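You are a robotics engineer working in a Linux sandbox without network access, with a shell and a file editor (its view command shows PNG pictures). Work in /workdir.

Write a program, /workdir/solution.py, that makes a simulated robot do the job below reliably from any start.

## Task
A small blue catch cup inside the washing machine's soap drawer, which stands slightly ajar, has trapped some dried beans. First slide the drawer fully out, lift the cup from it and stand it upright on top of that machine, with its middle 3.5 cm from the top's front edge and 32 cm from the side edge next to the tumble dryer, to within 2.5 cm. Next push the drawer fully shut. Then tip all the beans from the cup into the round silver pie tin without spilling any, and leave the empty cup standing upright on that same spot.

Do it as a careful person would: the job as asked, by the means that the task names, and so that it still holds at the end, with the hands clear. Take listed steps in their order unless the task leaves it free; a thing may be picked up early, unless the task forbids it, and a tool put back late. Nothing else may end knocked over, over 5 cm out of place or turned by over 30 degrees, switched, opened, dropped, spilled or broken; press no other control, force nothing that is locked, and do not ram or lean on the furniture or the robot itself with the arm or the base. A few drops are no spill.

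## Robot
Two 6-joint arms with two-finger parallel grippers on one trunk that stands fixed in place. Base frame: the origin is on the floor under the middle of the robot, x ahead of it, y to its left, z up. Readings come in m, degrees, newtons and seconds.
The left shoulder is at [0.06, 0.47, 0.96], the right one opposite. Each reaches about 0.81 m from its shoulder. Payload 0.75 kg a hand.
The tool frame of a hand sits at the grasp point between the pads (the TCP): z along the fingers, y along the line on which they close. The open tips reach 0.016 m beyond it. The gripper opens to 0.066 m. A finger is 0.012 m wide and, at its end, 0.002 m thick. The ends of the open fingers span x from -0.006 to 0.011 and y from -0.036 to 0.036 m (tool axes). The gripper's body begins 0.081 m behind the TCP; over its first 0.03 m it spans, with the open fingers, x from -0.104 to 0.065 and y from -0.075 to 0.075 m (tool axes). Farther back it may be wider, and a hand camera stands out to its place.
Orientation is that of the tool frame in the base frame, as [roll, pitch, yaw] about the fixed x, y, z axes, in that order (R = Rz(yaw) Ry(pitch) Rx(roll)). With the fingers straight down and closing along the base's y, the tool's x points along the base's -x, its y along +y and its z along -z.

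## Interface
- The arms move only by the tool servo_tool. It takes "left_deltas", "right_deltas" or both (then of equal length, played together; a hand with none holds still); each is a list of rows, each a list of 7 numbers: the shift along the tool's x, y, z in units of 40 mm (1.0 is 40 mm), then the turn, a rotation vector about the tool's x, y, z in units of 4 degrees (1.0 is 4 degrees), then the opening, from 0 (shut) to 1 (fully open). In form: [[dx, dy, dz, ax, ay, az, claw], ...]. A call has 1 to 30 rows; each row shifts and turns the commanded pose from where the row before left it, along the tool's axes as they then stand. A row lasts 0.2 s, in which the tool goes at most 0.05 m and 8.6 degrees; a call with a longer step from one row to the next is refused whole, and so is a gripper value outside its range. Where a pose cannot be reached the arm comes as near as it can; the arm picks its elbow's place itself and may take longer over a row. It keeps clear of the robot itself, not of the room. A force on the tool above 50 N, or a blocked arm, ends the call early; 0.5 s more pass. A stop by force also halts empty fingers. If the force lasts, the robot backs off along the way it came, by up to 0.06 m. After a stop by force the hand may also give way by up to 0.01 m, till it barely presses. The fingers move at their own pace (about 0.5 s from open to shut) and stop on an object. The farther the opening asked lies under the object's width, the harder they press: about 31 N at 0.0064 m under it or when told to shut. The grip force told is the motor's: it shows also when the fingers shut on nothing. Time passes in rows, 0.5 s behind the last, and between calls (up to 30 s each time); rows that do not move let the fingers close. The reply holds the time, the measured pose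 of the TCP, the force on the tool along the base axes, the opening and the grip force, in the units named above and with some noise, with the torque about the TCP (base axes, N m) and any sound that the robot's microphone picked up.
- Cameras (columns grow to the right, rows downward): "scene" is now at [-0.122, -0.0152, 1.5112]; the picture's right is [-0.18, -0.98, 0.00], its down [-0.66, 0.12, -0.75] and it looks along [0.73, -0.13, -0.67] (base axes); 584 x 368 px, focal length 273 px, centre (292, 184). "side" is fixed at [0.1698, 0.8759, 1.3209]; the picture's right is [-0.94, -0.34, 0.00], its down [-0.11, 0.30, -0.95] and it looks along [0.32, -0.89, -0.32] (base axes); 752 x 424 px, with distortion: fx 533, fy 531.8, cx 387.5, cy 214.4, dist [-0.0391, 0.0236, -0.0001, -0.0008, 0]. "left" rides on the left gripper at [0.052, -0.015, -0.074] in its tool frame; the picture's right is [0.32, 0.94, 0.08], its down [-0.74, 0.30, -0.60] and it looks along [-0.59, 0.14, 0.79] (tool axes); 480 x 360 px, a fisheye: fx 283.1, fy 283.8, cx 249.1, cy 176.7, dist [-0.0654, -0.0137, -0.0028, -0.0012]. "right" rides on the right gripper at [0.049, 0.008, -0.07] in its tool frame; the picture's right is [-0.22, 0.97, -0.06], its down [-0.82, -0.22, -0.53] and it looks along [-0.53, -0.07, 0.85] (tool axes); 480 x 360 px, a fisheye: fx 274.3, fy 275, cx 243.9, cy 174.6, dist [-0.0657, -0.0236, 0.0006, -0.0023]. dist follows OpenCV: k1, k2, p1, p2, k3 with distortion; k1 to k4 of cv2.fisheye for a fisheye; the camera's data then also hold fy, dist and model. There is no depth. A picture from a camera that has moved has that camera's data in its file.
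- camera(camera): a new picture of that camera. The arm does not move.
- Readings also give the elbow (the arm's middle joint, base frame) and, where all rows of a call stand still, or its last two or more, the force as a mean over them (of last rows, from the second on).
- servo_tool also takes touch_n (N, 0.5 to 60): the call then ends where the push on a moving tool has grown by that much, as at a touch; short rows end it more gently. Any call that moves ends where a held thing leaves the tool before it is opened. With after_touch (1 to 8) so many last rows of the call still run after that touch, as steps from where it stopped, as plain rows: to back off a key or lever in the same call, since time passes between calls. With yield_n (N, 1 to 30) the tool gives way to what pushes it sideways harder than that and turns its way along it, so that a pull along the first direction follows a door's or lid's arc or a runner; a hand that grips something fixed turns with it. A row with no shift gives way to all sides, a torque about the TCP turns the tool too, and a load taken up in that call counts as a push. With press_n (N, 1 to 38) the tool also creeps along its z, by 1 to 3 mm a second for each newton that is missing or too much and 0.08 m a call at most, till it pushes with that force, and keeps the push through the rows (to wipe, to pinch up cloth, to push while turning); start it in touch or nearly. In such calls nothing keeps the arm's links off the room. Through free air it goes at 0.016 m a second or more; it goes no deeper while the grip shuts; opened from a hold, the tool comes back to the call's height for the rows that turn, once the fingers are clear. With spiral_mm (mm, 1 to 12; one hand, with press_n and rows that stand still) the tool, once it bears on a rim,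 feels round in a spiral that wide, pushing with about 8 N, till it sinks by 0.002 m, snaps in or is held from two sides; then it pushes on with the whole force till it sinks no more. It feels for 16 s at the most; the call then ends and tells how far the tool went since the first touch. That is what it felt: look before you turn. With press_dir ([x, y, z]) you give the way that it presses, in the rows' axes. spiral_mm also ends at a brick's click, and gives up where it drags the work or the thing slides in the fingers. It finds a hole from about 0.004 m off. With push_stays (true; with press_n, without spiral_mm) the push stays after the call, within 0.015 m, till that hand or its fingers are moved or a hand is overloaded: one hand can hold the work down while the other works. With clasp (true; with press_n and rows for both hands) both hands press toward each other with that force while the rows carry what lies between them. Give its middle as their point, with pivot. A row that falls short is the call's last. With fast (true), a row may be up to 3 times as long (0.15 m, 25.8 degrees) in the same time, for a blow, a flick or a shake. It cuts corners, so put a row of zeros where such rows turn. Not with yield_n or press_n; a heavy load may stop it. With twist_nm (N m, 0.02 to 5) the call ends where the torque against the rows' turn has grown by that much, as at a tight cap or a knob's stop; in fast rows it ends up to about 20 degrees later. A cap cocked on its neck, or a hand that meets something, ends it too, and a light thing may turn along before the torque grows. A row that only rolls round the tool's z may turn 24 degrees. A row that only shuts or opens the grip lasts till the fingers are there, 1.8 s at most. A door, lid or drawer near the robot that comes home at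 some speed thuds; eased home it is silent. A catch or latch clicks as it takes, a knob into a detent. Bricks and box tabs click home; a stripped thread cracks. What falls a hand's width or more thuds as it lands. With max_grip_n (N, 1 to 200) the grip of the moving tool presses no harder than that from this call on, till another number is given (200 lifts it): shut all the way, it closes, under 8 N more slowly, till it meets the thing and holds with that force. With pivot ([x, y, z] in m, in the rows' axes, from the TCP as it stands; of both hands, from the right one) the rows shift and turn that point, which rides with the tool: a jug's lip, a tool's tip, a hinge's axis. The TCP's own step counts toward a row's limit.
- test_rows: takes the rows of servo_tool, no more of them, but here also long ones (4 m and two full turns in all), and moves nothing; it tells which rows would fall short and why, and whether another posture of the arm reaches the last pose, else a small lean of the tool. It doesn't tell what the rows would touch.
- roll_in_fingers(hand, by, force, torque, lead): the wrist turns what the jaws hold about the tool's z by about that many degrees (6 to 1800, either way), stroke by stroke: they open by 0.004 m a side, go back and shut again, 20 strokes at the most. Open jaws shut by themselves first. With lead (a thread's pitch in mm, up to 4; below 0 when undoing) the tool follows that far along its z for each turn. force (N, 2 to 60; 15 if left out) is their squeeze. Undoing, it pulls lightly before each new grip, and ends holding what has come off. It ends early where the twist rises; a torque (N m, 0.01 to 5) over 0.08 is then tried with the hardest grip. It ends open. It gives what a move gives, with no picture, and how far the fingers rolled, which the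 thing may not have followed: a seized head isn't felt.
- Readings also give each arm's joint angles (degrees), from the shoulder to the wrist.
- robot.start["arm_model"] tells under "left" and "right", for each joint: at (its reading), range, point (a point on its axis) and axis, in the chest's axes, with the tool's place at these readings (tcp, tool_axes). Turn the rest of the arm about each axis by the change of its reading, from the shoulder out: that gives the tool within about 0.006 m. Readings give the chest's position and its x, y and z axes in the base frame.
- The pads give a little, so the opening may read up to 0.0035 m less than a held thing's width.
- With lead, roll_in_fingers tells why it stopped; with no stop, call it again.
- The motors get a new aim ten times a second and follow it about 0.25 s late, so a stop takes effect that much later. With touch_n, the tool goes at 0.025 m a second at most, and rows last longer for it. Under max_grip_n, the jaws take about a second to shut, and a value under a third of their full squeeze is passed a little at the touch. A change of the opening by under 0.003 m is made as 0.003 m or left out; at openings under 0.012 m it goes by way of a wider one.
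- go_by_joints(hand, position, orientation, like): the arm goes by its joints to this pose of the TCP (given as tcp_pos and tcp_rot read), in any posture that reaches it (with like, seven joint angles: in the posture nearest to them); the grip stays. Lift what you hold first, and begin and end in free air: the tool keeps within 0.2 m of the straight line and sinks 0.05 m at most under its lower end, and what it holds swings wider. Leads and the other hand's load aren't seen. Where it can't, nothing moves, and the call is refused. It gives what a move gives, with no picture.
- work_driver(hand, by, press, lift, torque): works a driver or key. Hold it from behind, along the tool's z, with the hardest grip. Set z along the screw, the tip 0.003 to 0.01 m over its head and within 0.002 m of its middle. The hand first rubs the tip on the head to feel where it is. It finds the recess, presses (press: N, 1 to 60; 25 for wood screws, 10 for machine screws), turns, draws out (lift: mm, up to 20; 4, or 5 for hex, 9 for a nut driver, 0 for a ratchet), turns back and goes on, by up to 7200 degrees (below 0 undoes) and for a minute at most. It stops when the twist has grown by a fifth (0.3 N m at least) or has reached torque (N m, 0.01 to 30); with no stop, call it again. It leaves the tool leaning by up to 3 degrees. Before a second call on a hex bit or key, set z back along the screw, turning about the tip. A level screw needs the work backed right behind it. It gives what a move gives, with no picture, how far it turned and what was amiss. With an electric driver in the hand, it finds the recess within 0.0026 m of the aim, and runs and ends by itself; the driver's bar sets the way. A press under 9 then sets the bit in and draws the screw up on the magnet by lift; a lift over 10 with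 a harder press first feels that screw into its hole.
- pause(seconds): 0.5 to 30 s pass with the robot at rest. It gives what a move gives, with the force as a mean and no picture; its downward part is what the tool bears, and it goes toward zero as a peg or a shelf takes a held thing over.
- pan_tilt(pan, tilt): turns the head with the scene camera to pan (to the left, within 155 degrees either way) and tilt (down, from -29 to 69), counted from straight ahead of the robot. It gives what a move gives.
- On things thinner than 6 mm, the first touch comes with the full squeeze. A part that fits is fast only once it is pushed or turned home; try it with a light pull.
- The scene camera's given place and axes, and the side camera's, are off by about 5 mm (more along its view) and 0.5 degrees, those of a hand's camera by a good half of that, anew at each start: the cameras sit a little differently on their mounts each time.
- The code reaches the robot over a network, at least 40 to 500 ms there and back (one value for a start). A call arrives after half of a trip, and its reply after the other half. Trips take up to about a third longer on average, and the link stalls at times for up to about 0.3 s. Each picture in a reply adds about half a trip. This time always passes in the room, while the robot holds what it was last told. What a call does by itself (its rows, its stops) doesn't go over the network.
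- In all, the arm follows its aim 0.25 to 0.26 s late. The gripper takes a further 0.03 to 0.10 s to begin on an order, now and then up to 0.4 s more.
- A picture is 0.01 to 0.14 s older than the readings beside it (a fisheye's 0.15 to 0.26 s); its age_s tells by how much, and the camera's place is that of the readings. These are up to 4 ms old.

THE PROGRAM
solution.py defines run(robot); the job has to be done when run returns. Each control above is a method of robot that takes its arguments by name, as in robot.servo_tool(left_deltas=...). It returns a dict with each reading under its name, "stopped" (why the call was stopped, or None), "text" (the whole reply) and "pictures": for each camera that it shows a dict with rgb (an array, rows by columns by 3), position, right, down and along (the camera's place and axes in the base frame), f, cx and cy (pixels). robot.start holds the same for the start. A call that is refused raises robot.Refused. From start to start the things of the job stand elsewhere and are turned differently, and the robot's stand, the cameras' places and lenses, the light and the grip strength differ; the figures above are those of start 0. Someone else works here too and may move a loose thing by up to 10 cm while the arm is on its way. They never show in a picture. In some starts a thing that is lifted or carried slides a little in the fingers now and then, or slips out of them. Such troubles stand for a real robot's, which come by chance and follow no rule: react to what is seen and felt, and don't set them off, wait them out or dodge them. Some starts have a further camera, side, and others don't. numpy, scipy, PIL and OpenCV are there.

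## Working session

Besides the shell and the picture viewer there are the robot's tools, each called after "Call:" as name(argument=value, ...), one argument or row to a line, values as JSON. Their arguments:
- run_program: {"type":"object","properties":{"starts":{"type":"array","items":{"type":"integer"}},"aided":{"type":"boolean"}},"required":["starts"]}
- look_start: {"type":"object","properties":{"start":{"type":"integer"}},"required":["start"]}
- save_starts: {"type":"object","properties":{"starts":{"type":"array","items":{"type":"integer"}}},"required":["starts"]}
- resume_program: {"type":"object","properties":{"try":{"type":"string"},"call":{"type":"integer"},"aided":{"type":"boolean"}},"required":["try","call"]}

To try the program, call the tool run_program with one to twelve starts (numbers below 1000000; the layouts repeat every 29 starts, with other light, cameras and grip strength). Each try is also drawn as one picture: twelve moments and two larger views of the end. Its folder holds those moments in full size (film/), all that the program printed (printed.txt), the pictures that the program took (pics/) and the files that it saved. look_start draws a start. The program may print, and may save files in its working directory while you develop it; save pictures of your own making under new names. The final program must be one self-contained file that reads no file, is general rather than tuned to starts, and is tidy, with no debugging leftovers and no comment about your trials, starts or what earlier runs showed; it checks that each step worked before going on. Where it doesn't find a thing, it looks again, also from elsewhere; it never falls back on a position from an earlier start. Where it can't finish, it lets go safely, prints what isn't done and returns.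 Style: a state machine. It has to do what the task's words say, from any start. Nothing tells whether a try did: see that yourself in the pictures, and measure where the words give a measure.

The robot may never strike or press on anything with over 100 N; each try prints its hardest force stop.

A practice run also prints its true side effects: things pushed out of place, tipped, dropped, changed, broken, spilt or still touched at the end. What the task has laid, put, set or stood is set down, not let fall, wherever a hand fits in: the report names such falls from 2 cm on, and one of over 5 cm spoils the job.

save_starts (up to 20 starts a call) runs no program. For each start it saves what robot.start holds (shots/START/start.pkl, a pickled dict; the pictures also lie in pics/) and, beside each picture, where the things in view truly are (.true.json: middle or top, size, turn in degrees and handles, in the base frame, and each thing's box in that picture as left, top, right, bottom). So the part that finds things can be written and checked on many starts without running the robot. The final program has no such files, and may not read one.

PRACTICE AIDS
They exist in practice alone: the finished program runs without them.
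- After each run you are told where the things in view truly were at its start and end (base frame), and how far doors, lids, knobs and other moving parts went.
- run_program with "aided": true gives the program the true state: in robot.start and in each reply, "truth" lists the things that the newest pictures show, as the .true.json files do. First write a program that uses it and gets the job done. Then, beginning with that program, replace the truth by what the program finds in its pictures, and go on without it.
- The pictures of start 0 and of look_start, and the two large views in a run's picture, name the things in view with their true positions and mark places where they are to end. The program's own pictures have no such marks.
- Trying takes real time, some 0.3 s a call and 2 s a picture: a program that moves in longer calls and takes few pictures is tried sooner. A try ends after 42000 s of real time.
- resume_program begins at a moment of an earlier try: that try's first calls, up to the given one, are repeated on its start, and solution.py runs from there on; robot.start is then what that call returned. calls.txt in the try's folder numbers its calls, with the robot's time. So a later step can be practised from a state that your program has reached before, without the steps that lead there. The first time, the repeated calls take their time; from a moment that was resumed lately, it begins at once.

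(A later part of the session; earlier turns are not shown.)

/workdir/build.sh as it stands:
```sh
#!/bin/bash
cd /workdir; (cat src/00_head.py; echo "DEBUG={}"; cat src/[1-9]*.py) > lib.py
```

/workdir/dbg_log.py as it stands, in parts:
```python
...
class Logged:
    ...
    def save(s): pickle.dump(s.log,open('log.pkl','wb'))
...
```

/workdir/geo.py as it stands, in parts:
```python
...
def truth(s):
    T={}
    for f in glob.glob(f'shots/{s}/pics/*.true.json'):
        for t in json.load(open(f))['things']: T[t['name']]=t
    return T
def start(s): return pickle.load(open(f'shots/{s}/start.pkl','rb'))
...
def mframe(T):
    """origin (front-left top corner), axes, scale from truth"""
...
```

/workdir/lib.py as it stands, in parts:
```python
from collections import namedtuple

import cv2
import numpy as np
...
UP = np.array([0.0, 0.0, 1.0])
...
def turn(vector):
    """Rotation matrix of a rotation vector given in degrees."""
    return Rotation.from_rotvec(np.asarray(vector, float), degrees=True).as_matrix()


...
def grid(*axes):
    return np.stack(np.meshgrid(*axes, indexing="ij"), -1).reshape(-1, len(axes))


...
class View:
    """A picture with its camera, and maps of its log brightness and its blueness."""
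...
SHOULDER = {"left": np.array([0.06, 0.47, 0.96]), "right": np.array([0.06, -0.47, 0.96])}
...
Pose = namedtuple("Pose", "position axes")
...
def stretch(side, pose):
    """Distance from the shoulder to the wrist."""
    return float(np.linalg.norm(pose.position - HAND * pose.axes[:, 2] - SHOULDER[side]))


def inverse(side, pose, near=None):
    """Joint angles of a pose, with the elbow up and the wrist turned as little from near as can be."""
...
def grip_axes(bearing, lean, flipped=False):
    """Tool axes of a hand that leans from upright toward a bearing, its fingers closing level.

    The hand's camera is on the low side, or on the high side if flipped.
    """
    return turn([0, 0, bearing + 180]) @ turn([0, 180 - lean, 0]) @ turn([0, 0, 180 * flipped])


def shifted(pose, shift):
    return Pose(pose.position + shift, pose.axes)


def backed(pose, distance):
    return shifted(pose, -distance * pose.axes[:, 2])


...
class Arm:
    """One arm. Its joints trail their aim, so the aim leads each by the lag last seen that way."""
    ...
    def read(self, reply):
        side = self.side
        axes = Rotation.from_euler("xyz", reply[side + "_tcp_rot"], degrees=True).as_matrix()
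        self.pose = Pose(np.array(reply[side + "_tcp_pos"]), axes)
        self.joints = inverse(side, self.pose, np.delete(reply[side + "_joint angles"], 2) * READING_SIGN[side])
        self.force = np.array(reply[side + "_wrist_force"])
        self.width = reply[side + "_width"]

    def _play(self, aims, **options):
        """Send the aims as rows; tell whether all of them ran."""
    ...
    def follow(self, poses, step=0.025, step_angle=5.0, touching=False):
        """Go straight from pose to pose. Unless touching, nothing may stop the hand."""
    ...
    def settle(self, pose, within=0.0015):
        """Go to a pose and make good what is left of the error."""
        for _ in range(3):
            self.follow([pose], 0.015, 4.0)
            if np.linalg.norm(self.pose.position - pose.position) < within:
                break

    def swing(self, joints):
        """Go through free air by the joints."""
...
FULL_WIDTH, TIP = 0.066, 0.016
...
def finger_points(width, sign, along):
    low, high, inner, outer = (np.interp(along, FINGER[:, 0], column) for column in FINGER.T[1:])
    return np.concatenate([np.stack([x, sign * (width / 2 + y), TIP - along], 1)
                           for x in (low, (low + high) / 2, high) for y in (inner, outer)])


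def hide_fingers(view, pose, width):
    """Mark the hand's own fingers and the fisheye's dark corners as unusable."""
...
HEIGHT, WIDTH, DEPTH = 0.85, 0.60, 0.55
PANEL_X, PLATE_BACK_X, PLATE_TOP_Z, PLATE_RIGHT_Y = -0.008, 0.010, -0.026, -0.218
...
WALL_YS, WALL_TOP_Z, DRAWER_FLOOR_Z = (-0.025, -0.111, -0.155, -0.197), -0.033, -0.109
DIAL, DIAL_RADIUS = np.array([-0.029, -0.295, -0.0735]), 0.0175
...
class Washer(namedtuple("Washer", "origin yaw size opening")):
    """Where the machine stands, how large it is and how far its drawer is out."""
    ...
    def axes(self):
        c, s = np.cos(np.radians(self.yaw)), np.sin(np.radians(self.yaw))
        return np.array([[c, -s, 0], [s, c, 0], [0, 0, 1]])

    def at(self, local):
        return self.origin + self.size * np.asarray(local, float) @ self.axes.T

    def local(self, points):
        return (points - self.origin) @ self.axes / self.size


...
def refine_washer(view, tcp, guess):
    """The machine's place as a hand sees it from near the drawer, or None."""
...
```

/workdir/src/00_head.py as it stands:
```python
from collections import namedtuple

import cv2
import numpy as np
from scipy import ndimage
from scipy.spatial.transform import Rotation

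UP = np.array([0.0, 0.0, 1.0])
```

```bash
cd /workdir && cat src/40_washer.py && cat dbg_log.py && cat geo.py && cat solution.py | tail -120
```

```text
# ---------------------------------------------------------------- the hand's shape

FULL_WIDTH, TIP = 0.066, 0.016
# Cross sections of a finger: distance from its tip, its span in x, its inner and outer face in y.
FINGER = np.array([[0.000, -0.005, 0.005, 0.000, 0.003], [0.045, -0.024, 0.016, 0.003, 0.024],
                   [0.052, -0.027, 0.024, 0.004, 0.027], [0.062, -0.031, 0.027, 0.005, 0.029],
                   [0.072, -0.025, 0.019, 0.005, 0.029], [0.090, -0.022, 0.019, 0.007, 0.029]])


def finger_points(width, sign, along):
    low, high, inner, outer = (np.interp(along, FINGER[:, 0], column) for column in FINGER.T[1:])
    return np.concatenate([np.stack([x, sign * (width / 2 + y), TIP - along], 1)
                           for x in (low, (low + high) / 2, high) for y in (inner, outer)])


def hide_fingers(view, pose, width):
    """Mark the hand's own fingers and the fisheye's dark corners as unusable."""
    hidden = np.ones(view.usable.shape, np.uint8)
    cv2.circle(hidden, tuple(int(c) for c in view.centre), int(0.9 * view.focal[0]), 0, -1)
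    for sign in (-1, 1):
        for along in zip(FINGER[:-1, 0], FINGER[1:, 0]):
            pixels = view.project(pose.position + finger_points(width, sign, np.array(along)) @ pose.axes.T)
            cv2.fillConvexPoly(hidden, cv2.convexHull(pixels.astype(np.int32)), 1)
    view.usable *= 1 - cv2.dilate(hidden, np.ones((11, 11), np.uint8))


# ---------------------------------------------------------------- the washing machine
# Its own axes start at the top's front corner next to the dryer: x backward, y left, z up.
# The measures are those of a machine of size 1; the size is found from the pictures.

HEIGHT, WIDTH, DEPTH = 0.85, 0.60, 0.55
PANEL_X, PLATE_BACK_X, PLATE_TOP_Z, PLATE_RIGHT_Y = -0.008, 0.010, -0.026, -0.218
TRAVEL, AJAR = 0.20, 0.04
WALL_YS, WALL_TOP_Z, DRAWER_FLOOR_Z = (-0.025, -0.111, -0.155, -0.197), -0.033, -0.109
DIAL, DIAL_RADIUS = np.array([-0.029, -0.295, -0.0735]), 0.0175
DISPLAY_YS, DISPLAY_ZS = (-0.428, -0.566), (-0.0365, -0.0655)


class Washer(namedtuple("Washer", "origin yaw size opening")):
    """Where the machine stands, how large it is and how far its drawer is out."""

    @property
    def axes(self):
        c, s = np.cos(np.radians(self.yaw)), np.sin(np.radians(self.yaw))
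        return np.array([[c, -s, 0], [s, c, 0], [0, 0, 1]])

    def at(self, local):
        return self.origin + self.size * np.asarray(local, float) @ self.axes.T

    def local(self, points):
        return (points - self.origin) @ self.axes / self.size


def dark_marks(opening):
    """The dark parts of the front: rows of dark points, each between two bright ones."""
    gap = PLATE_BACK_X - opening
    marks = [
        ([gap / 2, -0.04, PLATE_TOP_Z], [gap / 2, -0.19, PLATE_TOP_Z], [-gap / 2, 0, 0.014], [gap / 2 - 0.012, 0, 0]),
        ([PANEL_X, -0.45, -0.051], [PANEL_X, -0.545, -0.051], [0, 0, 0.03], [0, 0, -0.03]),
        (DIAL + [0, 0.008, 0], DIAL - [0, 0.008, 0], [0, 0.04, 0], [0, -0.04, 0]),
        ([0, 0.018, -0.05], [0, 0.018, -0.3], [0, -0.045, 0], [-0.02, 0.06, 0]),
        ([0, -0.3, -0.33], [0, -0.3, -0.40], [0, 0.27, 0.1], [0, -0.27, 0.1])]
    return np.array([[np.linspace(a, b, 8) + side for side in (np.zeros(3), one, other)] for a, b, one, other in marks])


def mark_contrast(view, points):
    """How well dark_marks placed at these points match the picture."""
    pixels = np.clip(np.rint(view.project(points)), 0, np.array(view.light.shape[::-1]) - 1).astype(int)
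    light, usable = (image[pixels[..., 1], pixels[..., 0]] for image in (view.light, view.usable))
    contrast = np.minimum(light[..., 1, :], light[..., 2, :]) - light[..., 0, :]
    return (np.clip(contrast, -0.2, 0.6) * usable.min(-2)).mean(-1)


def washer_edges(opening):
    """Edges with white on one side and something darker on the other: points and their dark neighbours."""
    gap = PLATE_BACK_X - opening
    (left, right), (top, bottom) = DISPLAY_YS, DISPLAY_ZS
    lines = [
        ([0, -0.03, -0.025], [0, -0.19, -0.025], [0, 0, -1], 24),
        ([gap, -0.03, PLATE_TOP_Z], [gap, -0.19, PLATE_TOP_Z], [1, 0, 0], 24),
        ([PANEL_X, left - 0.01, top], [PANEL_X, right + 0.01, top], [0, 0, -1], 12),
        ([PANEL_X, left - 0.01, bottom], [PANEL_X, right + 0.01, bottom], [0, 0, 1], 12),
        ([PANEL_X, left, top - 0.007], [PANEL_X, left, bottom + 0.007], [0, -1, 0], 4),
        ([PANEL_X, right, top - 0.007], [PANEL_X, right, bottom + 0.007], [0, 1, 0], 4),
        ([0.015, 0, -0.004], [0.45, 0, -0.004], [0, 1, 0], 24),
        ([0.015, -WIDTH, -0.004], [0.45, -WIDTH, -0.004], [0, -1, 0], 16),
        ([0, 0, -0.22], [0, 0, -0.42], [0, 1, 0], 10),
        ([0, -WIDTH, -0.14], [0, -WIDTH, -0.42], [0, -1, 0], 10)]
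    edges = [(np.linspace(a, b, n), np.linspace(a, b, n) + 0.003 * np.array(dark)) for a, b, dark, n in lines]
    ring = circle(DIAL_RADIUS, 16)[:, ::-1]
    return edges + [(DIAL + ring, DIAL + 0.8 * ring)]


def fit_washer(view, guess, pivot, twist, spread, reaches):
    """Fit shift, yaw, size, drawer opening and the camera's twist about the pivot."""
    def washer_of(v):
        return Washer(guess.origin + v[:3] + UP * HEIGHT * (v[4] - guess.size), v[3], v[4], v[5])

    def outline(v):
        washer, twisted = washer_of(v), turn(v[6:])
        return [(view.light, 0.12, *(pivot + (washer.at(p) - pivot) @ twisted for p in edge))
                for edge in washer_edges(washer.opening)]

    fit = fit_outline(view, outline, [0, 0, 0, guess.yaw, guess.size, guess.opening, *twist], spread, reaches)
    return washer_of(fit.values), fit


def find_washer(view):
    """The washing machine in a picture of the head's camera, or None."""
    dials = grid(np.arange(0.25, 0.85, 0.008), np.arange(-0.6, 0.45, 0.012), [HEIGHT + DIAL[2]])
    marks = dark_marks(AJAR) - DIAL
    best, guess = -np.inf, None
    for yaw in range(-60, 61, 3):
        turned = marks @ turn([0, 0, yaw]).T
        likely = dials[np.argsort(-mark_contrast(view, dials[:, None, None] + turned[2]))[:1200]]
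        scores = mark_contrast(view, likely[:, None, None, None] + turned).mean(1)
        if scores.max() > best:
            best = scores.max()
            guess = Washer(likely[scores.argmax()] - turn([0, 0, yaw]) @ DIAL, yaw, 1.0, AJAR)
    spread = [0.04, 0.03, 0.002, 3, 0.04, 0.01, 0.2, 0.2, 0.2]
    washer, fit = fit_washer(view, guess, view.position, np.zeros(3), spread, [8, 6, 4, 3, 2])
    DEBUG.update(best=best, fit=fit)
    return washer if best > 0.25 and fit.support[:4].mean() > 0.6 else None


def refine_washer(view, tcp, guess):
    """The machine's place as a hand sees it from near the drawer, or None."""
    twists = grid(np.arange(-12, 12.1, 1.5), np.arange(-12, 12.1, 1.5), [-4, 0, 4]) @ view.axes.T
    turns = turn(twists)
    scores = -np.sum(twists ** 2, 1) / 15
    for points, dark in washer_edges(guess.opening):
        edge, beside = (view.project(tcp + (guess.at(p) - tcp) @ turns) for p in (points, dark))
        across = 5 * unit(beside - edge)
        fall = sample(view.light, edge - across) - sample(view.light, edge + across)
        scores += np.sum(np.clip(fall, -0.2, 0.5) * sample(view.usable, edge), 1)
    spread = [0.01, 0.01, 0.008, 0.3, 0.002, 0.001, 4, 4, 4]
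    washer, fit = fit_washer(view, guess, tcp, twists[scores.argmax()], spread, [16, 12, 8, 5, 3, 3])
    DEBUG.update(fit=fit)
    return washer if fit.support[:2].min() > 0.4 and fit.seen[:2].min() > 0.3 else None



import pickle
class Logged:
    def __init__(s,robot): s.robot=robot;s.start=robot.start;s.Refused=robot.Refused;s.log=[]
    def __getattr__(s,name):
        def call(**kw):
            r=getattr(s.robot,name)(**kw);s.log.append((name,kw,r));return r
        return call
    def save(s): pickle.dump(s.log,open('log.pkl','wb'))
def mframe(T):
    top=T['washing machine top'];d=T['washing machine soap drawer']
    s=(top['size'][0]+top['size'][1])/1.11
    c=np.array(top['top']);h=np.array(d['handles'][0])
    loc=np.array([-0.3031-d['now']/s,0.190])
    v=(h-c)[:2];yaw=np.arctan2(v[1],v[0])-np.arctan2(loc[1],loc[0]);yaw=np.degrees((yaw+np.pi)%(2*np.pi)-np.pi)
    return c+s*turn([0,0,yaw])@[-0.27,0.30,0],yaw,s
import json,glob,pickle,numpy as np,cv2
def truth(s):
    T={}
    for f in glob.glob(f'shots/{s}/pics/*.true.json'):
        for t in json.load(open(f))['things']: T[t['name']]=t
    return T
def start(s): return pickle.load(open(f'shots/{s}/start.pkl','rb'))
def project(c,P):
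    P=np.atleast_2d(P)-np.array(c['position'])
    x=P@np.array(c['right']);y=P@np.array(c['down']);z=P@np.array(c['along'])
    fy=c.get('fy',c['f'])
    if c.get('model')=='fisheye':
        r=np.hypot(x,y);th=np.arctan2(r,z);k=c['dist']
        td=th*(1+k[0]*th**2+k[1]*th**4+k[2]*th**6+k[3]*th**8)
        a=x/np.maximum(r,1e-9)*td;b=y/np.maximum(r,1e-9)*td
    else:
        a=x/z;b=y/z
        if c.get('model')=='radial':
            k=c['dist'];r2=a*a+b*b;s=1+k[0]*r2+k[1]*r2**2+k[4]*r2**3
            a,b=a*s+2*k[2]*a*b+k[3]*(r2+2*a*a),b*s+k[2]*(r2+2*b*b)+2*k[3]*a*b
    return np.stack([c['cx']+c['f']*a,c['cy']+fy*b],-1)
def mframe(T):
    """origin (front-left top corner), axes, scale from truth"""
    top=T['washing machine top'];d=T['washing machine soap drawer']
    s=(top['size'][0]+top['size'][1])/1.11
    c=np.array(top['top']);h=np.array(d['handles'][0])
    loc=np.array([-0.3031-d['now']/s,0.190])
    v=(h-c)[:2];yaw=np.arctan2(v[1],v[0])-np.arctan2(loc[1],loc[0]);yaw=(yaw+np.pi)%(2*np.pi)-np.pi
    R=np.array([[np.cos(yaw),-np.sin(yaw),0],[np.sin(yaw),np.cos(yaw),0],[0,0,1]])
    return c+s*R@[-0.27,0.30,0],R,s
def pic(path):
    c=json.load(open(path+'.json'));c['rgb']=cv2.imread(path+'.png')[...,::-1].copy()
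    for k in('position','right','down','along'):c[k]=np.array(c[k])
    return c
def ortho(c,o,eu,ev,us,vs,grid=0.02):
    U,V=np.meshgrid(us,vs);P=np.array(o)+U.reshape(-1,1)*np.array(eu)+V.reshape(-1,1)*np.array(ev)
    uv=project(c,P).astype(np.float32).reshape(*U.shape,2)
    a=cv2.remap(c['rgb'],uv[...,0],uv[...,1],cv2.INTER_CUBIC)[...,::-1].copy()
    a=(255*(a/255.)**.7).astype(np.uint8);b=a.copy()
    if grid:
        for g in np.arange(-1,1,grid):
            if min(us)<=g<=max(us):
                i=int(np.argmin(abs(us-g)));cv2.line(b,(i,0),(i,9999),(0,255,255));cv2.putText(a,'%d'%round(g*1000),(i+2,12),0,.4,(0,0,255));cv2.putText(b,'%d'%round(g*1000),(i+2,12),0,.4,(0,0,255))
            if min(vs)<=g<=max(vs):
                i=int(np.argmin(abs(vs-g)));cv2.line(b,(0,i),(9999,i),(0,255,255));cv2.putText(a,'%d'%round(g*1000),(2,i-2),0,.4,(0,0,255));cv2.putText(b,'%d'%round(g*1000),(2,i-2),0,.4,(0,0,255))
    return cv2.addWeighted(a,.7,b,.3,0)
    """One arm. Its joints trail their aim, so the aim leads each by the lag last seen that way."""

    def __init__(self, robot, side):
        self.robot, self.side = robot, side
        self.read(robot.start)
        self.aim = self.pose
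        self.claw = 1.0
        self.lag_rising = np.array([0.35, 0.9, 0.4, 0.4, 0.4, 0.4])
        self.lag_falling = -self.lag_rising

    def read(self, reply):
        side = self.side
        axes = Rotation.from_euler("xyz", reply[side + "_tcp_rot"], degrees=True).as_matrix()
        self.pose = Pose(np.array(reply[side + "_tcp_pos"]), axes)
        self.joints = inverse(side, self.pose, np.delete(reply[side + "_joint angles"], 2) * READING_SIGN[side])
        self.force = np.array(reply[side + "_wrist_force"])
        self.width = reply[side + "_width"]

    def _play(self, aims, **options):
        """Send the aims as rows; tell whether all of them ran."""
        aims = through([self.aim] + aims, 0.048, 8.3)
        for first in range(0, len(aims), 30):
            rows = []
            for aim in aims[first:first + 30]:
                shift = self.aim.axes.T @ (aim.position - self.aim.position) / 0.04
                swing = turn_vector(self.aim.axes.T @ aim.axes) / 4
                rows.append([*shift.tolist(), *swing.tolist(), self.claw])
                self.aim = aim
            reply = self.robot.servo_tool(**{self.side + "_deltas": rows}, **options)
            self.read(reply)
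            if reply["stopped"]:
                self.aim = self.pose
                return False
        return True

    def follow(self, poses, step=0.025, step_angle=5.0, touching=False):
        """Go straight from pose to pose. Unless touching, nothing may stop the hand."""
        start = joints = self.joints
        lag = np.clip(inverse(self.side, self.aim, joints) - joints, -3, 3)
        run = np.zeros(6)
        aims = []
        for pose in through([self.pose] + list(poses), step, step_angle):
            change = inverse(self.side, pose, joints) - joints
            joints = joints + change
            run = np.where(run * change >= 0, run + change, change)
            wanted = np.where(change > 0, self.lag_rising, self.lag_falling)
            lag = lag + (wanted - lag) * np.minimum(np.abs(change) / 0.15, 1)
            aims.append(forward(self.side, joints + lag))
        ran = self._play(aims + aims[-1:])
        if touching:
            return ran
        if not ran or np.linalg.norm(self.pose.position - poses[-1].position) > 0.025:
            raise Setback(f"the {self.side} hand was held up on its way")
        seen = joints + lag - self.joints
        telling = (np.abs(run) > 0.25) & (np.abs(self.joints - start) > 0.1) & (np.abs(seen) < 2.5)
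        self.lag_rising = np.where(telling & (run > 0), seen, self.lag_rising)
        self.lag_falling = np.where(telling & (run < 0), seen, self.lag_falling)
        return True

    def settle(self, pose, within=0.0015):
        """Go to a pose and make good what is left of the error."""
        for _ in range(3):
            self.follow([pose], 0.015, 4.0)
            if np.linalg.norm(self.pose.position - pose.position) < within:
                break

    def swing(self, joints):
        """Go through free air by the joints."""
        pose = forward(self.side, joints)
        reply = self.robot.go_by_joints(
            hand=self.side, position=pose.position.tolist(),
            orientation=Rotation.from_matrix(pose.axes).as_euler("xyz", degrees=True).tolist(),
            like=np.insert(joints * READING_SIGN[self.side], 2, 0).tolist())
        self.read(reply)
        self.aim = self.pose if reply["stopped"] else pose
        if reply["stopped"]:
            raise Setback(f"the {self.side} arm was held up on its way")

    def set_claw(self, claw, **options):
        self.claw = float(claw)
        self._play([self.aim] * 3, **options)



import pickle
class Logged:
    def __init__(s,robot): s.robot=robot;s.start=robot.start;s.Refused=robot.Refused;s.log=[]
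    def __getattr__(s,name):
        def call(**kw):
            r=getattr(s.robot,name)(**kw);s.log.append((name,kw,r));return r
        return call
    def save(s): pickle.dump(s.log,open('log.pkl','wb'))
def mframe(T):
    top=T['washing machine top'];d=T['washing machine soap drawer']
    s=(top['size'][0]+top['size'][1])/1.11
    c=np.array(top['top']);h=np.array(d['handles'][0])
    loc=np.array([-0.3031-d['now']/s,0.190])
    v=(h-c)[:2];yaw=np.arctan2(v[1],v[0])-np.arctan2(loc[1],loc[0]);yaw=np.degrees((yaw+np.pi)%(2*np.pi)-np.pi)
    return c+s*turn([0,0,yaw])@[-0.27,0.30,0],yaw,s
def run(robot):
    robot=Logged(robot)
    o,yaw,k=mframe({t['name']:t for t in robot.start['truth']});R=turn([0,0,yaw])
    A={s:Arm(robot,s) for s in('left','right')};E=[]
    def err(a,p):E.append(((a.pose.position-p.position)*1000).round().astype(int).tolist())
    for s,a in A.items():
        p=Pose(SHOULDER[s]+[.22,0,.2],grip_axes(180,0));a.swing(inverse(s,p));err(a,p)
    robot.pan_tilt(pan=-8,tilt=46);robot.camera(camera='scene')
    g=o+k*R@[-.039,-.068,-.03]
    s=min(A,key=lambda s:np.linalg.norm(g-SHOULDER[s]));a=A[s]
    for lean in range(0,50,5):
        p=Pose(g,R@turn([0,-20,0])@grip_axes(90 if s=='left' else -90,lean))
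        if stretch(s,p)<.59:break
    q=backed(p,.16);a.swing(inverse(s,q));err(a,q)
    for d in(.11,.06,.03):
        q=backed(p,d);a.follow([q]);err(a,q);robot.camera(camera=s)
    q=shifted(q,[-.004,0,0]);a.follow([q]);err(a,q)
    q=shifted(q,[0,.004,0]);a.follow([q]);err(a,q)
    q=backed(p,.12);a.follow([q]);err(a,q)
    q=backed(p,.06);a.follow([q]);err(a,q)
    print(s,lean,E,a.lag_rising.round(1),a.lag_falling.round(1));robot.save()
```

View /workdir/start0/pics/000_scene.png

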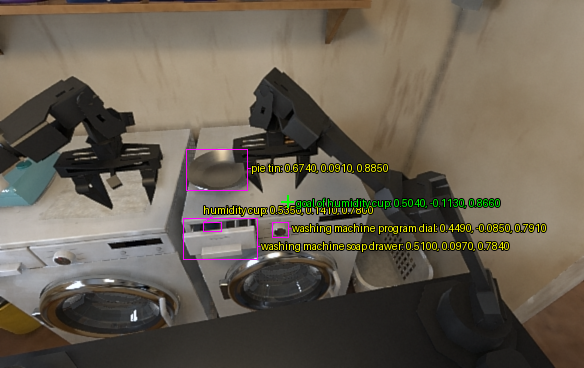

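View /workdir/start0/pics/000_side.png

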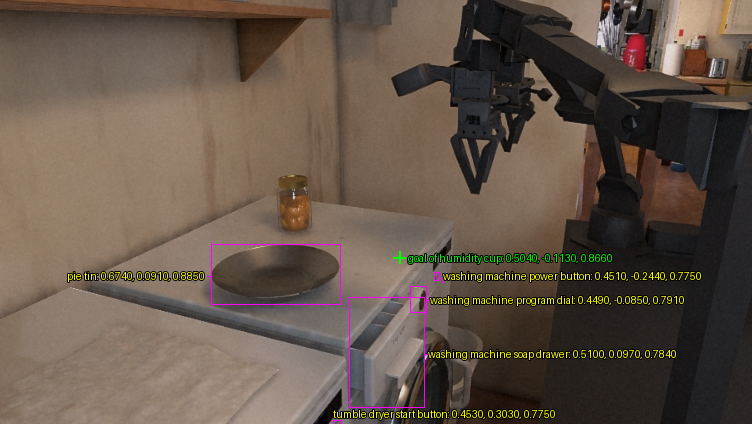

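```bash
cd /workdir && cat summ.py; python - <<'E'
from geo import *
import numpy as np
np.set_printoptions(precision=3,suppress=True,linewidth=200)
SH={'l':np.array([.06,.47,.96]),'r':np.array([.06,-.47,.96])}
for s in range(29):
    T=truth(s);o,R,k=mframe(T)
    tin=[t for n,t in T.items() if 'tin' in n and 'pie' in n][0]
    cup=o+k*R@[.095-.2,-.0705,-.07];goal=o+k*R@[.035,-.32,.03]
    tp=np.array(tin.get('middle',tin.get('top')))
    tl=R.T@(tp-o)/k
    d=lambda p:[round(float(np.linalg.norm((p-SH[a])[:2])),2) for a in 'lr']
    print(s,o,round(np.degrees(np.arctan2(R[1,0],R[0,0])),1),'cup',cup,d(cup),'goal',d(goal),'tin',tl[:2],d(tp))
print(json.dumps(truth(0),indent=0)[:3000].replace('\n',' '))
E
```

```text
import json,glob,pickle,numpy as np,sys
for s in sorted(int(x.split('/')[1]) for x in glob.glob('shots/*')):
    T={}
    for f in glob.glob(f'shots/{s}/pics/*.true.json'):
        for t in json.load(open(f))['things']: T[t['name']]=t
    st=pickle.load(open(f'shots/{s}/start.pkl','rb'))
    d=T.get('washing machine soap drawer');c=T.get('humidity cup');top=T.get('washing machine top');tin=T.get('pie tin')
    print(s,'side' in st['pictures'],'L',st['left_tcp_pos'],'R',st['right_tcp_pos'],st['head pan, tilt'])
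    print('   drawer',d['centre'],d['handles'],d['axis'],d['now'],d['shut_open'])
    if c: print('   cup',c['centre'],c['size'],c['yaw'],c['foot_top_z'])
    print('   top',top['top'],top['size'],top['yaw'],'tin',tin and (tin['centre'],tin['size']), [k for k in T if k not in ('washing machine soap drawer','humidity cup','washing machine top','pie tin','washing machine program dial','tumble dryer start button','washing machine power button')])Traceback (most recent call last):
  File "<stdin>", line 10, in <module>
TypeError: unsupported operand type(s) for -: 'NoneType' and 'float'
```

```bash
cd /workdir && python - <<'E'
from geo import *
import numpy as np
np.set_printoptions(precision=3,suppress=True,linewidth=200)
SH={'l':np.array([.06,.47,.96]),'r':np.array([.06,-.47,.96])}
for s in range(29):
    T=truth(s);o,R,k=mframe(T)
    tin=T['pie tin']
    cup=o+k*R@[.095-.2,-.0705,-.07];goal=o+k*R@[.035,-.32,.03]
    tp=np.array(tin['centre'])
    tl=R.T@(tp-o)/k
    d=lambda p:[round(float(np.linalg.norm((p-SH[a])[:2])),2) for a in 'lr']
    print(s,o,round(np.degrees(np.arctan2(R[1,0],R[0,0])),1),'cup',cup,d(cup),'goal',d(goal),'tin',tl[:2],d(tp))
T=truth(0)
for k in T: print(json.dumps(T[k]))
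E
```

```text
0 [0.482 0.215 0.866] -2.5 cup [0.372 0.148 0.795] [0.45, 0.69] goal [0.73, 0.57] tin [ 0.193 -0.113] [0.72, 0.83]
1 [0.503 0.261 0.864] -3.9 cup [0.391 0.196 0.792] [0.43, 0.74] goal [0.71, 0.61] tin [ 0.184 -0.102] [0.7, 0.88]
2 [0.469 0.314 0.86 ] -0.5 cup [0.361 0.243 0.789] [0.38, 0.77] goal [0.65, 0.64] tin [ 0.223 -0.139] [0.7, 0.9]
3 [0.46  0.166 0.836] 4.1 cup [0.362 0.09  0.768] [0.49, 0.64] goal [0.76, 0.56] tin [ 0.151 -0.101] [0.68, 0.78]
4 [0.465 0.162 0.828] -6.9 cup [0.356 0.106 0.76 ] [0.47, 0.65] goal [0.74, 0.51] tin [ 0.088 -0.102] [0.64, 0.71]
5 [0.46  0.185 0.846] 4.2 cup [0.36  0.107 0.776] [0.47, 0.65] goal [0.76, 0.57] tin [ 0.082 -0.114] [0.63, 0.74]
6 [0.517 0.207 0.837] 5.1 cup [0.421 0.129 0.768] [0.5, 0.7] goal [0.77, 0.64] tin [ 0.128 -0.122] [0.7, 0.82]
7 [0.504 0.07  0.856] -5.4 cup [0.392 0.01  0.786] [0.57, 0.58] goal [0.85, 0.5] tin [ 0.193 -0.124] [0.83, 0.74]
8 [0.541 0.047 0.844] -4.5 cup [ 0.431 -0.015  0.774] [0.61, 0.59] goal [0.89, 0.53] tin [ 0.091 -0.087] [0.77, 0.71]
9 [0.458 0.202 0.855] 4.9 cup [0.36  0.123 0.785] [0.46, 0.66] goal [0.74, 0.58] tin [ 0.199 -0.13 ] [0.72, 0.83]
10 [0.476 0.065 0.826] -5.4 cup [0.367 0.006 0.758] [0.56, 0.57] goal [0.83, 0.47] tin [ 0.184 -0.124] [0.8, 0.71]
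11 [0.487 0.169 0.847] -2.4 cup [0.379 0.103 0.777] [0.49, 0.66] goal [0.77, 0.55] tin [ 0.097 -0.123] [0.67, 0.73]
12 [0.497 0.103 0.84 ] -5.6 cup [0.387 0.044 0.771] [0.54, 0.61] goal [0.81, 0.51] tin [ 0.18  -0.139] [0.79, 0.73]
13 [0.49  0.163 0.851] 5.8 cup [0.393 0.082 0.781] [0.51, 0.64] goal [0.8, 0.59] tin [ 0.104 -0.135] [0.7, 0.75]
14 [0.5   0.214 0.843] 2.9 cup [0.4   0.139 0.774] [0.47, 0.7] goal [0.75, 0.62] tin [ 0.165 -0.123] [0.71, 0.83]
15 [0.443 0.238 0.865] 1.6 cup [0.338 0.163 0.794] [0.41, 0.69] goal [0.7, 0.57] tin [ 0.236 -0.159] [0.74, 0.84]
16 [0.548 0.18  0.841] -5.9 cup [0.439 0.122 0.772] [0.51, 0.7] goal [0.78, 0.59] tin [ 0.103 -0.096] [0.7, 0.8]
17 [0.477 0.17  0.838] -3.7 cup [0.37  0.108 0.769] [0.48, 0.66] goal [0.75, 0.54] tin [ 0.174 -0.13 ] [0.73, 0.77]
18 [0.49  0.162 0.868] -3.6 cup [0.379 0.097 0.797] [0.49, 0.65] goal [0.78, 0.54] tin [ 0.129 -0.132] [0.71, 0.74]
19 [0.471 0.123 0.872] 1.4 cup [0.365 0.048 0.8  ] [0.52, 0.6] goal [0.81, 0.53] tin [ 0.109 -0.127] [0.71, 0.7]
20 [0.495 0.154 0.839] 4.8 cup [0.399 0.077 0.771] [0.52, 0.64] goal [0.8, 0.59] tin [ 0.161 -0.12 ] [0.73, 0.8]
21 [0.469 0.071 0.87 ] -3.4 cup [0.358 0.006 0.799] [0.55, 0.56] goal [0.84, 0.48] tin [ 0.097 -0.133] [0.74, 0.64]
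22 [0.448 0.208 0.858] -0.5 cup [0.342 0.139 0.788] [0.43, 0.67] goal [0.72, 0.55] tin [ 0.121 -0.11 ] [0.63, 0.76]
23 [0.5   0.046 0.847] -5.0 cup [ 0.389 -0.015  0.777] [0.59, 0.56] goal [0.87, 0.49] tin [ 0.184 -0.147] [0.85, 0.71]
24 [0.47  0.124 0.857] -3.3 cup [0.361 0.06  0.787] [0.51, 0.61] goal [0.79, 0.51] tin [ 0.107 -0.13 ] [0.7, 0.68]
25 [0.488 0.133 0.857] -5.2 cup [0.377 0.073 0.787] [0.51, 0.63] goal [0.79, 0.52] tin [ 0.099 -0.093] [0.68, 0.72]
26 [0.478 0.046 0.825] -6.7 cup [ 0.368 -0.011  0.756] [0.57, 0.55] goal [0.85, 0.46] tin [ 0.191 -0.149] [0.83, 0.68]
27 [0.644 0.012 0.855] -44.4 cup [0.52  0.035 0.785] [0.63, 0.68] goal [0.81, 0.45] tin [ 0.232 -0.16 ] [0.97, 0.67]
28 [0.49  0.125 0.856] -5.2 cup [0.379 0.065 0.786] [0.52, 0.62] goal [0.8, 0.51] tin [ 0.119 -0.1  ] [0.71, 0.73]
{"name": "washing machine soap drawer", "centre": [0.51, 0.097, 0.784], "handles": [[0.403, 0.106, 0.765]], "moves": "slides", "axis": [-1.0, 0.04, 0.0], "now": 0.0408, "shut_open": [0.0, 0.204], "box": [92, 46, 229, 142]}
{"name": "humidity cup", "centre": [0.535, 0.141, 0.78], "size": [0.057, 0.054, 0.051], "yaw": 178.0, "tilt": 0, "foot_top_z": [0.755, 0.806], "box": [175, 119, 190, 133]}
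{"name": "washing machine top", "top": [0.744, -0.103, 0.866], "size": [0.592, 0.541], "yaw": -92.0}
{"name": "pie tin", "centre": [0.674, 0.091, 0.885], "size": [0.235, 0.235, 0.038], "yaw": 115.0, "tilt": 0, "foot_top_z": [0.866, 0.904], "box": [106, 186, 180, 262]}
{"name": "washing machine program dial", "centre": [0.449, -0.085, 0.791], "handles": [[0.447, -0.085, 0.791]], "moves": "turns", "axis": [1.0, -0.04, 0.0], "pivot": [0.46, -0.086, 0.791], "now": -0.0, "shut_open": [0.0, 315.0], "box": [61, 55, 92, 83]}
{"name": "tumble dryer start button", "centre": [0.453, 0.303, 0.775], "handles": [[0.452, 0.303, 0.775]], "moves": "slides", "axis": [1.0, -0.04, 0.0], "now": -0.0, "shut_open": [0.0, 0.002]}
{"name": "washing machine power button", "centre": [0.451, -0.244, 0.775], "handles": [[0.449, -0.244, 0.775]], "moves": "slides", "axis": [1.0, -0.04, 0.0], "now": -0.0, "shut_open": [0.0, 0.002], "box": [28, 52, 36, 60]}
```

```bash
cd /workdir
cat > src/50_room.py <<'E'
# ---------------------------------------------------------------- keeping clear of things

DECK_FRONT, DECK_TOP = 0.18, 0.833
CUP_RADIUS, CUP_HEIGHT = 0.0278, 0.05
TIN_RADIUS, TIN_HEIGHT = 0.115, 0.037
# Points on the gripper's rail, its camera, the bracket opposite and its wrist, in tool axes.
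HAND_BODY = np.concatenate([
    grid([-0.025, 0.025], np.linspace(-0.075, 0.075, 7), [-0.078, -0.092, -0.106]),
    grid([0.06], [-0.025, 0, 0.025], [-0.066]), grid([0.065], [-0.025, 0, 0.025], [-0.081, -0.11]),
    grid([-0.06, -0.085, -0.11], [-0.025, 0.025], [-0.095, -0.135]),
    grid([-0.035, 0.035], [-0.035, 0.035], [-0.15, -0.2])])


def box_distance(points, low, high):
    beyond = np.maximum(low - points, points - high)
    return np.linalg.norm(np.maximum(beyond, 0), axis=-1) + np.minimum(beyond.max(-1), 0)


def machine_boxes(opening):
    """Lowest and highest corners of the washer, its controls, the dryer and the drawer's parts."""
    gap = PLATE_BACK_X - opening
    return np.array([
        [[0, -WIDTH, -HEIGHT], [DEPTH, 0, 0]],
        [[DIAL[0], -WIDTH, -HEIGHT], [0, DIAL[1] + 0.025, DIAL[2] + 0.025]],
        [[-0.02, 0.05, -HEIGHT], [DEPTH, 0.05 + WIDTH, 0]],
        [[gap, WALL_YS[0] - 0.003, -0.12], [0.02, WALL_YS[0] + 0.003, WALL_TOP_Z]],
        [[gap, WALL_YS[-1] - 0.003, -0.12], [0.02, WALL_YS[1] + 0.002, WALL_TOP_Z]],
        [[PANEL_X - opening - 0.027, -0.17, -0.12], [gap, -0.05, -0.088]],
        [[PANEL_X - opening, PLATE_RIGHT_Y, -0.125], [gap, 0, PLATE_TOP_Z]]])


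def hand_points(pose, width):
    along = np.linspace(0, 0.09, 13)
    shape = np.concatenate([HAND_BODY, finger_points(width, 1, along), finger_points(width, -1, along)])
    return pose.position + shape @ pose.axes.T


def clearance(poses, width, washer, tin, plate=True):
    """The least distance of a hand in these poses from the machines, the tin and the robot's deck."""
    points = np.concatenate([hand_points(pose, width) for pose in poses])
    boxes = machine_boxes(washer.opening)[:None if plate else -1]
    machines = box_distance(washer.local(points)[:, None], boxes[:, 0], boxes[:, 1])
    deck = box_distance(points, np.array([-1, -1, 0]), np.array([DECK_FRONT, 1, DECK_TOP]))
    polar = np.stack([np.linalg.norm((points - tin)[:, :2], axis=1), (points - tin)[:, 2]], 1)
    dish = box_distance(polar, np.array([-1, 0.01]), washer.size * np.array([TIN_RADIUS, TIN_HEIGHT]))
    return float(min(machines.min(), deck.min(), dish.min()))


def reaches(side, poses, limit=0.598):
    return all(stretch(side, pose) <= limit for pose in poses)


def facing(side, point, lean):
    """A hand at this point that leans straight away from its shoulder."""
    away = point - SHOULDER[side]
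    return Pose(point, grip_axes(np.degrees(np.arctan2(away[1], away[0])), lean))


def along_drawer(washer, side, lean, tilt):
    """Axes of a hand that closes along the drawer; it leans to its own side and tilts toward the robot."""
    return washer.axes @ turn([0, -tilt, 0]) @ grip_axes(-90 if side == "left" else 90, lean)


E
./build.sh; cat > t_plan.py <<'E'
from lib import *
import geo,itertools
np.set_printoptions(precision=3,suppress=True,linewidth=200)
def world(s):
    T=geo.truth(s);o,R,k=geo.mframe(T)
    w=Washer(o,np.degrees(np.arctan2(R[1,0],R[0,0])),k,.04)
    tin=np.array(T['pie tin']['centre']);tin[2]=o[2]
    return w,tin
if __name__=='__main__':
  for s in range(29):
    w,tin=world(s);opts=[]
    for side,y,tilt,lean in itertools.product(SHOULDER,(-.058,-.068,-.078),(22,30,38,46),(0,10,20,30,40)):
        ax=along_drawer(w,side,lean,tilt)
        rear=ax[:,1]*np.sign(ax[:,1]@w.axes[:,0]);W=.05
        edge=w.at([PLATE_BACK_X-w.opening,y,PLATE_TOP_Z])
        p=Pose(edge+rear*(.009-W/2),ax)
        if not reaches(side,[p],.592):continue
        c=clearance([backed(p,d) for d in(0,.02,.04,.08)],W,w,tin)
        opts.append((min(c,.008)*1000-.05*tilt-.05*lean-50*abs(y+.068),side,y,tilt,lean,round(c*1000,1),inverse(side,p).round()))
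    print(s,max(opts,key=lambda o:o[0])[1:])
E
python t_plan.py
```

```text
0 ('left', -0.068, 22, 0, 9.6, array([ -47.,   28.,   98.,   24.,   40., -151.]))
1 ('left', -0.068, 22, 0, 9.6, array([ -40.,   26.,  103.,   23.,   35., -143.]))
2 ('left', -0.068, 22, 0, 9.7, array([ -38.,   19.,  116.,   27.,   30., -149.]))
3 ('left', -0.068, 22, 0, 10.1, array([ -53.,   37.,   88., -154.,  -46.,   16.]))
4 ('left', -0.068, 46, 0, -0.6, array([-59.,  37., 105., -98., -35., -32.]))
5 ('left', -0.068, 46, 0, -1.0, array([ -59.,   36.,  101., -110.,  -43.,  -28.]))
6 ('left', -0.068, 22, 0, 10.1, array([ -45.,   39.,   85.,   24.,   44., -155.]))
7 ('left', -0.068, 22, 0, 9.8, array([ -55.,   51.,   57.,   20.,   59., -148.]))
8 ('left', -0.068, 46, 0, -1.0, array([ -59.,   58.,   57., -128.,  -48.,    6.]))
9 ('left', -0.068, 22, 0, 9.8, array([ -51.,   31.,   95., -154.,  -44.,   17.]))
10 ('left', -0.068, 22, 0, 10.1, array([ -58.,   51.,   63.,   21.,   54., -153.]))
11 ('left', -0.058, 30, 0, 5.7, array([ -52.,   34.,   95., -141.,  -37.,   12.]))
12 ('left', -0.068, 22, 0, 10.0, array([ -54.,   46.,   71.,   21.,   50., -150.]))
13 ('left', -0.068, 30, 0, 9.5, array([ -53.,   39.,   84., -144.,  -46.,    8.]))
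14 ('left', -0.068, 22, 0, 10.0, array([ -45.,   35.,   91., -155.,  -42.,   25.]))
15 ('left', -0.068, 22, 0, 9.7, array([ -49.,   23.,  107., -152.,  -39.,   19.]))
16 ('left', -0.058, 30, 0, 5.2, array([ -44.,   38.,   88., -146.,  -34.,   27.]))
17 ('left', -0.068, 22, 0, 10.1, array([ -51.,   35.,   91.,   25.,   41., -154.]))
18 ('left', -0.068, 22, 0, 9.7, array([ -50.,   35.,   85.,   22.,   46., -150.]))
19 ('left', -0.068, 22, 0, 9.6, array([ -55.,   40.,   75., -157.,  -55.,   22.]))
20 ('left', -0.068, 22, 0, 10.1, array([ -51.,   43.,   77., -156.,  -50.,   21.]))
21 ('left', -0.058, 30, 0, 9.0, array([ -60.,   43.,   72., -148.,  -51.,   16.]))
22 ('left', -0.068, 22, 0, 9.8, array([ -51.,   27.,  102., -153.,  -40.,   21.]))
23 ('left', -0.068, 22, 0, 9.8, array([ -57.,   57.,   47.,   19.,   63., -149.]))
24 ('left', -0.068, 22, 0, 8.1, array([ -55.,   39.,   80.,   23.,   49., -155.]))
25 ('left', -0.068, 38, 0, 4.1, array([ -57.,   37.,   90., -129.,  -38.,    1.]))
26 ('left', -0.068, 22, 0, 10.1, array([ -59.,   54.,   57.,   21.,   57., -151.]))
27 ('left', -0.068, 38, 0, 4.5, array([-43.,  58.,  49.,  -2.,  34., -88.]))
28 ('left', -0.068, 22, 0, 9.8, array([ -53.,   40.,   78.,   22.,   49., -150.]))
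```

```bash
cd /workdir && python - <<'E'
s=open('src/50_room.py').read()
s=s.replace('''    """A hand at this point that leans straight away from its shoulder."""
    away = point - SHOULDER[side]
    return Pose(point, grip_axes(np.degrees(np.arctan2(away[1], away[0])), lean))''','''    """A hand at this point that leans toward its shoulder."""
    toward = SHOULDER[side] - point
    return Pose(point, grip_axes(np.degrees(np.arctan2(toward[1], toward[0])), lean))''')
s=s.replace('grip_axes(-90 if side == "left" else 90, lean)','grip_axes(90 if side == "left" else -90, lean)')
open('src/50_room.py','w').write(s)
E
./build.sh; python t_plan.py | awk 'NR%3==1 || /^(4|5|8|27|23) /'; ls runs/003_start0 runs/003_start0/pics runs/008_start0/pics; python - <<'E'
import pickle
st=pickle.load(open('/workdir/shots/0/start.pkl','rb'))
for j in st['arm_model']['left']['joints'] if 'joints' in st['arm_model']['left'] else []: print(j['range'])
E
```

```text
0 ('left', -0.068, 22, 0, 9.6, array([-47.,  28.,  98.,  24.,  40.,  29.]))
3 ('left', -0.068, 22, 0, 10.1, array([-53.,  37.,  88.,  26.,  46.,  16.]))
4 ('left', -0.058, 38, 30, 3.0, array([-43.,  31., 118.,  18., -16.,  45.]))
5 ('left', -0.058, 38, 40, 3.3, array([-41.,  29., 122.,  16., -25.,  41.]))
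6 ('left', -0.068, 22, 0, 10.1, array([-45.,  39.,  85.,  24.,  44.,  25.]))
8 ('left', -0.058, 38, 40, 3.1, array([-44.,  47.,  83.,  80., -11., -20.]))
9 ('left', -0.068, 22, 0, 9.8, array([-51.,  31.,  95.,  26.,  44.,  17.]))
12 ('left', -0.068, 22, 0, 10.0, array([-54.,  46.,  71.,  21.,  50.,  30.]))
15 ('left', -0.068, 22, 0, 9.7, array([-49.,  23., 107.,  28.,  39.,  19.]))
18 ('left', -0.068, 22, 0, 9.7, array([-50.,  35.,  85.,  22.,  46.,  30.]))
21 ('left', -0.058, 30, 0, 9.0, array([-60.,  43.,  72.,  32.,  51.,  16.]))
23 ('left', -0.068, 22, 0, 9.8, array([-57.,  57.,  47.,  19.,  63.,  31.]))
24 ('left', -0.068, 30, 0, 9.5, array([-57.,  38.,  85.,  36.,  44.,  13.]))
27 ('right', -0.068, 30, 30, 9.1, array([ 51.,  64.,  39., -37.,  52.,  14.]))
runs/003_start0:
calls.txt
film
film.png
pics
printed.txt
solution.py

runs/003_start0/pics:
000_left.json
000_left.png
000_right.json
000_right.png
000_scene.json
000_scene.png
000_side.json
000_side.png
009_scene.json
009_scene.png
012_left.json
012_left.png
015_left.json
015_left.png
017_left.json
017_left.png
018_side.json
018_side.png
020_left.json
020_left.png
021_side.json
021_side.png
023_left.json
023_left.png
035_scene.json
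035_scene.png
036_side.json
036_side.png
039_scene.json
039_scene.png
041_left.json
041_left.png
044_left.json
044_left.png
046_left.json
046_left.png
047_side.json
047_side.png

runs/008_start0/pics:
044_left.json
044_left.png
047_left.json
047_left.png
049_left.json
049_left.png
051_left.json
051_left.png
054_left.json
054_left.png
055_side.json
055_side.png
057_left.json
057_left.png
060_left.json
060_left.png
063_left.json
063_left.png
067_scene.json
067_scene.png
069_right.json
069_right.png
070_side.json
070_side.png
```

```bash
cd /workdir && python - <<'E'
import cv2,numpy as np
a=cv2.imread('runs/003_start0/pics/039_scene.png')[120:340,110:403];a=cv2.resize(a,(960,720),interpolation=cv2.INTER_CUBIC)
b=np.vstack([cv2.imread('runs/008_start0/pics/047_left.png'),cv2.imread('runs/008_start0/pics/057_left.png')])
cv2.imwrite('v/a.png',np.hstack([a,b]))
E
```

```text
(no output)
```

View /workdir/v/a.png

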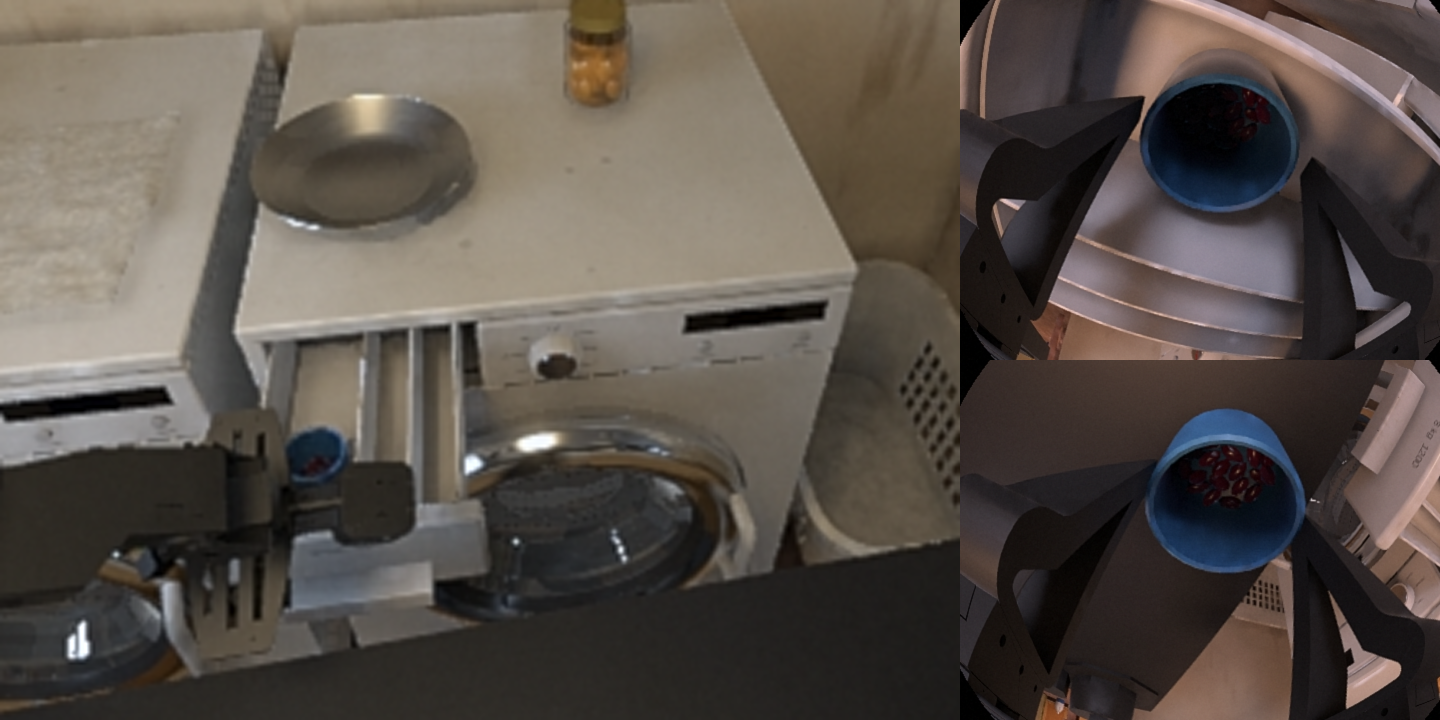

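```bash
cd /workdir && python - <<'E'
s=open('src/30_arm.py').read()
s=s.replace('''    def set_claw(self''','''    def press(self, direction, force, seconds):
        """Creep along a direction till the hand pushes with that force."""
        self._play([self.aim] * int(5 * seconds), press_n=force, press_dir=(self.aim.axes.T @ direction).tolist())
        self.aim = self.pose

    def set_claw(self''')
open('src/30_arm.py','w').write(s)
s=open('src/00_head.py').read()
s=s.replace('from collections import namedtuple\n','from collections import namedtuple\nfrom itertools import product\n')
open('src/00_head.py','w').write(s)
E
cat > exp1.py <<'E'
def run(robot):
    robot=Logged(robot)
    try: go(robot)
    finally: robot.save()
def go(robot):
    np.set_printoptions(precision=4,suppress=True,linewidth=200)
    T={t['name']:t for t in robot.start['truth']}
    o,yaw,k=mframe(T);w=Washer(o,yaw,k,.04)
    A={s:Arm(robot,s) for s in('left','right')}
    for s,a in A.items():
        p=Pose(SHOULDER[s]+[.22,0,.2],grip_axes(180,0));a.swing(inverse(s,p))
    robot.pan_tilt(pan=-8,tilt=52)
    def now():
        r=robot.camera(camera='scene');T={t['name']:t for t in r['truth']}
        return T['washing machine soap drawer']['now'],T['washing machine soap drawer']['shut_open'][1],T.get('humidity cup',{}).get('centre')
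    print(now())
    a=A['left'];W=.05
    def st(n):print(n,'loc',w.local(a.pose.position),'aim-pos',(a.aim.position-a.pose.position)*1000//1,'F',a.force,'w',a.width)
    def pinch(w,tilt,opening):
        ax=along_drawer(w,'left',0,tilt)
        rear=ax[:,1]*np.sign(ax[:,1]@w.axes[:,0])
        return Pose(w.at([PLATE_BACK_X-opening,-.068,PLATE_TOP_Z])+rear*(.009-W/2),ax)
    a.claw=W/FULL_WIDTH
    a.swing(inverse('left',backed(pinch(w,22,.04),.15)))
    v=w
    for d in(.09,.04):
        a.settle(backed(pinch(v,22,v.opening),d))
        view=View(robot.camera(camera='left')['pictures']['left']);hide_fingers(view,a.pose,a.width)
        v=refine_washer(view,a.pose.position,v) or v;print(v.origin-w.origin)
    a.settle(backed(pinch(v,22,v.opening),.03));a.follow([pinch(v,22,v.opening)],.01);st('at')
    a.set_claw(0,max_grip_n=10);st('shut')
    held=lambda op:Pose(v.at([.001-op,-.068,PLATE_TOP_Z-.006]),along_drawer(v,'left',0,8))
    a.follow([held(.09),held(.18)],.01,3);st('pulled');print(now())
    a.press(-w.axes[:,0],5,3);st('press');print(now(),robot.log[-2][2]['text'][:600])
    a._play([a.aim]*3);st('still')
    a.press(-w.axes[:,0],10,2);st('press');print(now())
    a.set_claw(W/FULL_WIDTH);st('open')
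    p=shifted(a.pose,.08*UP);a.follow([p]);st('up');print(a.pose.position-p.position,now())
    a.set_claw(0,max_grip_n=10)
    def push(op,lean):
        ax=grip_axes(w.yaw+160,lean)
        p=Pose(v.at([0,-.1,-.06])-TIP*ax[:,2],ax)
        loc=v.local(hand_points(p,0));front=loc[loc[:,2]<PLATE_TOP_Z,0].max()
        return shifted(p,v.axes[:,0]*v.size*(PANEL_X-op-front))
    a.follow([shifted(push(.215,20),.1*UP)]);a.follow([push(.215,20)],.015);st('pre');print(now())
    a.follow([push(.1,40),push(.015,40)],.012,3);st('pushed');print(now())
    a.press(w.axes[:,0],5,3);st('press');print(now(),robot.log[-2][2]['text'][:600])
    a.press(w.axes[:,0],12,2);st('press');print(now())
    robot.camera(camera='left')
    a.follow([backed(a.pose,.06)]);robot.camera(camera='left');print(now())
E
./build.sh; cat lib.py dbg_log.py exp1.py > solution.py
```

```text
(no output)
```

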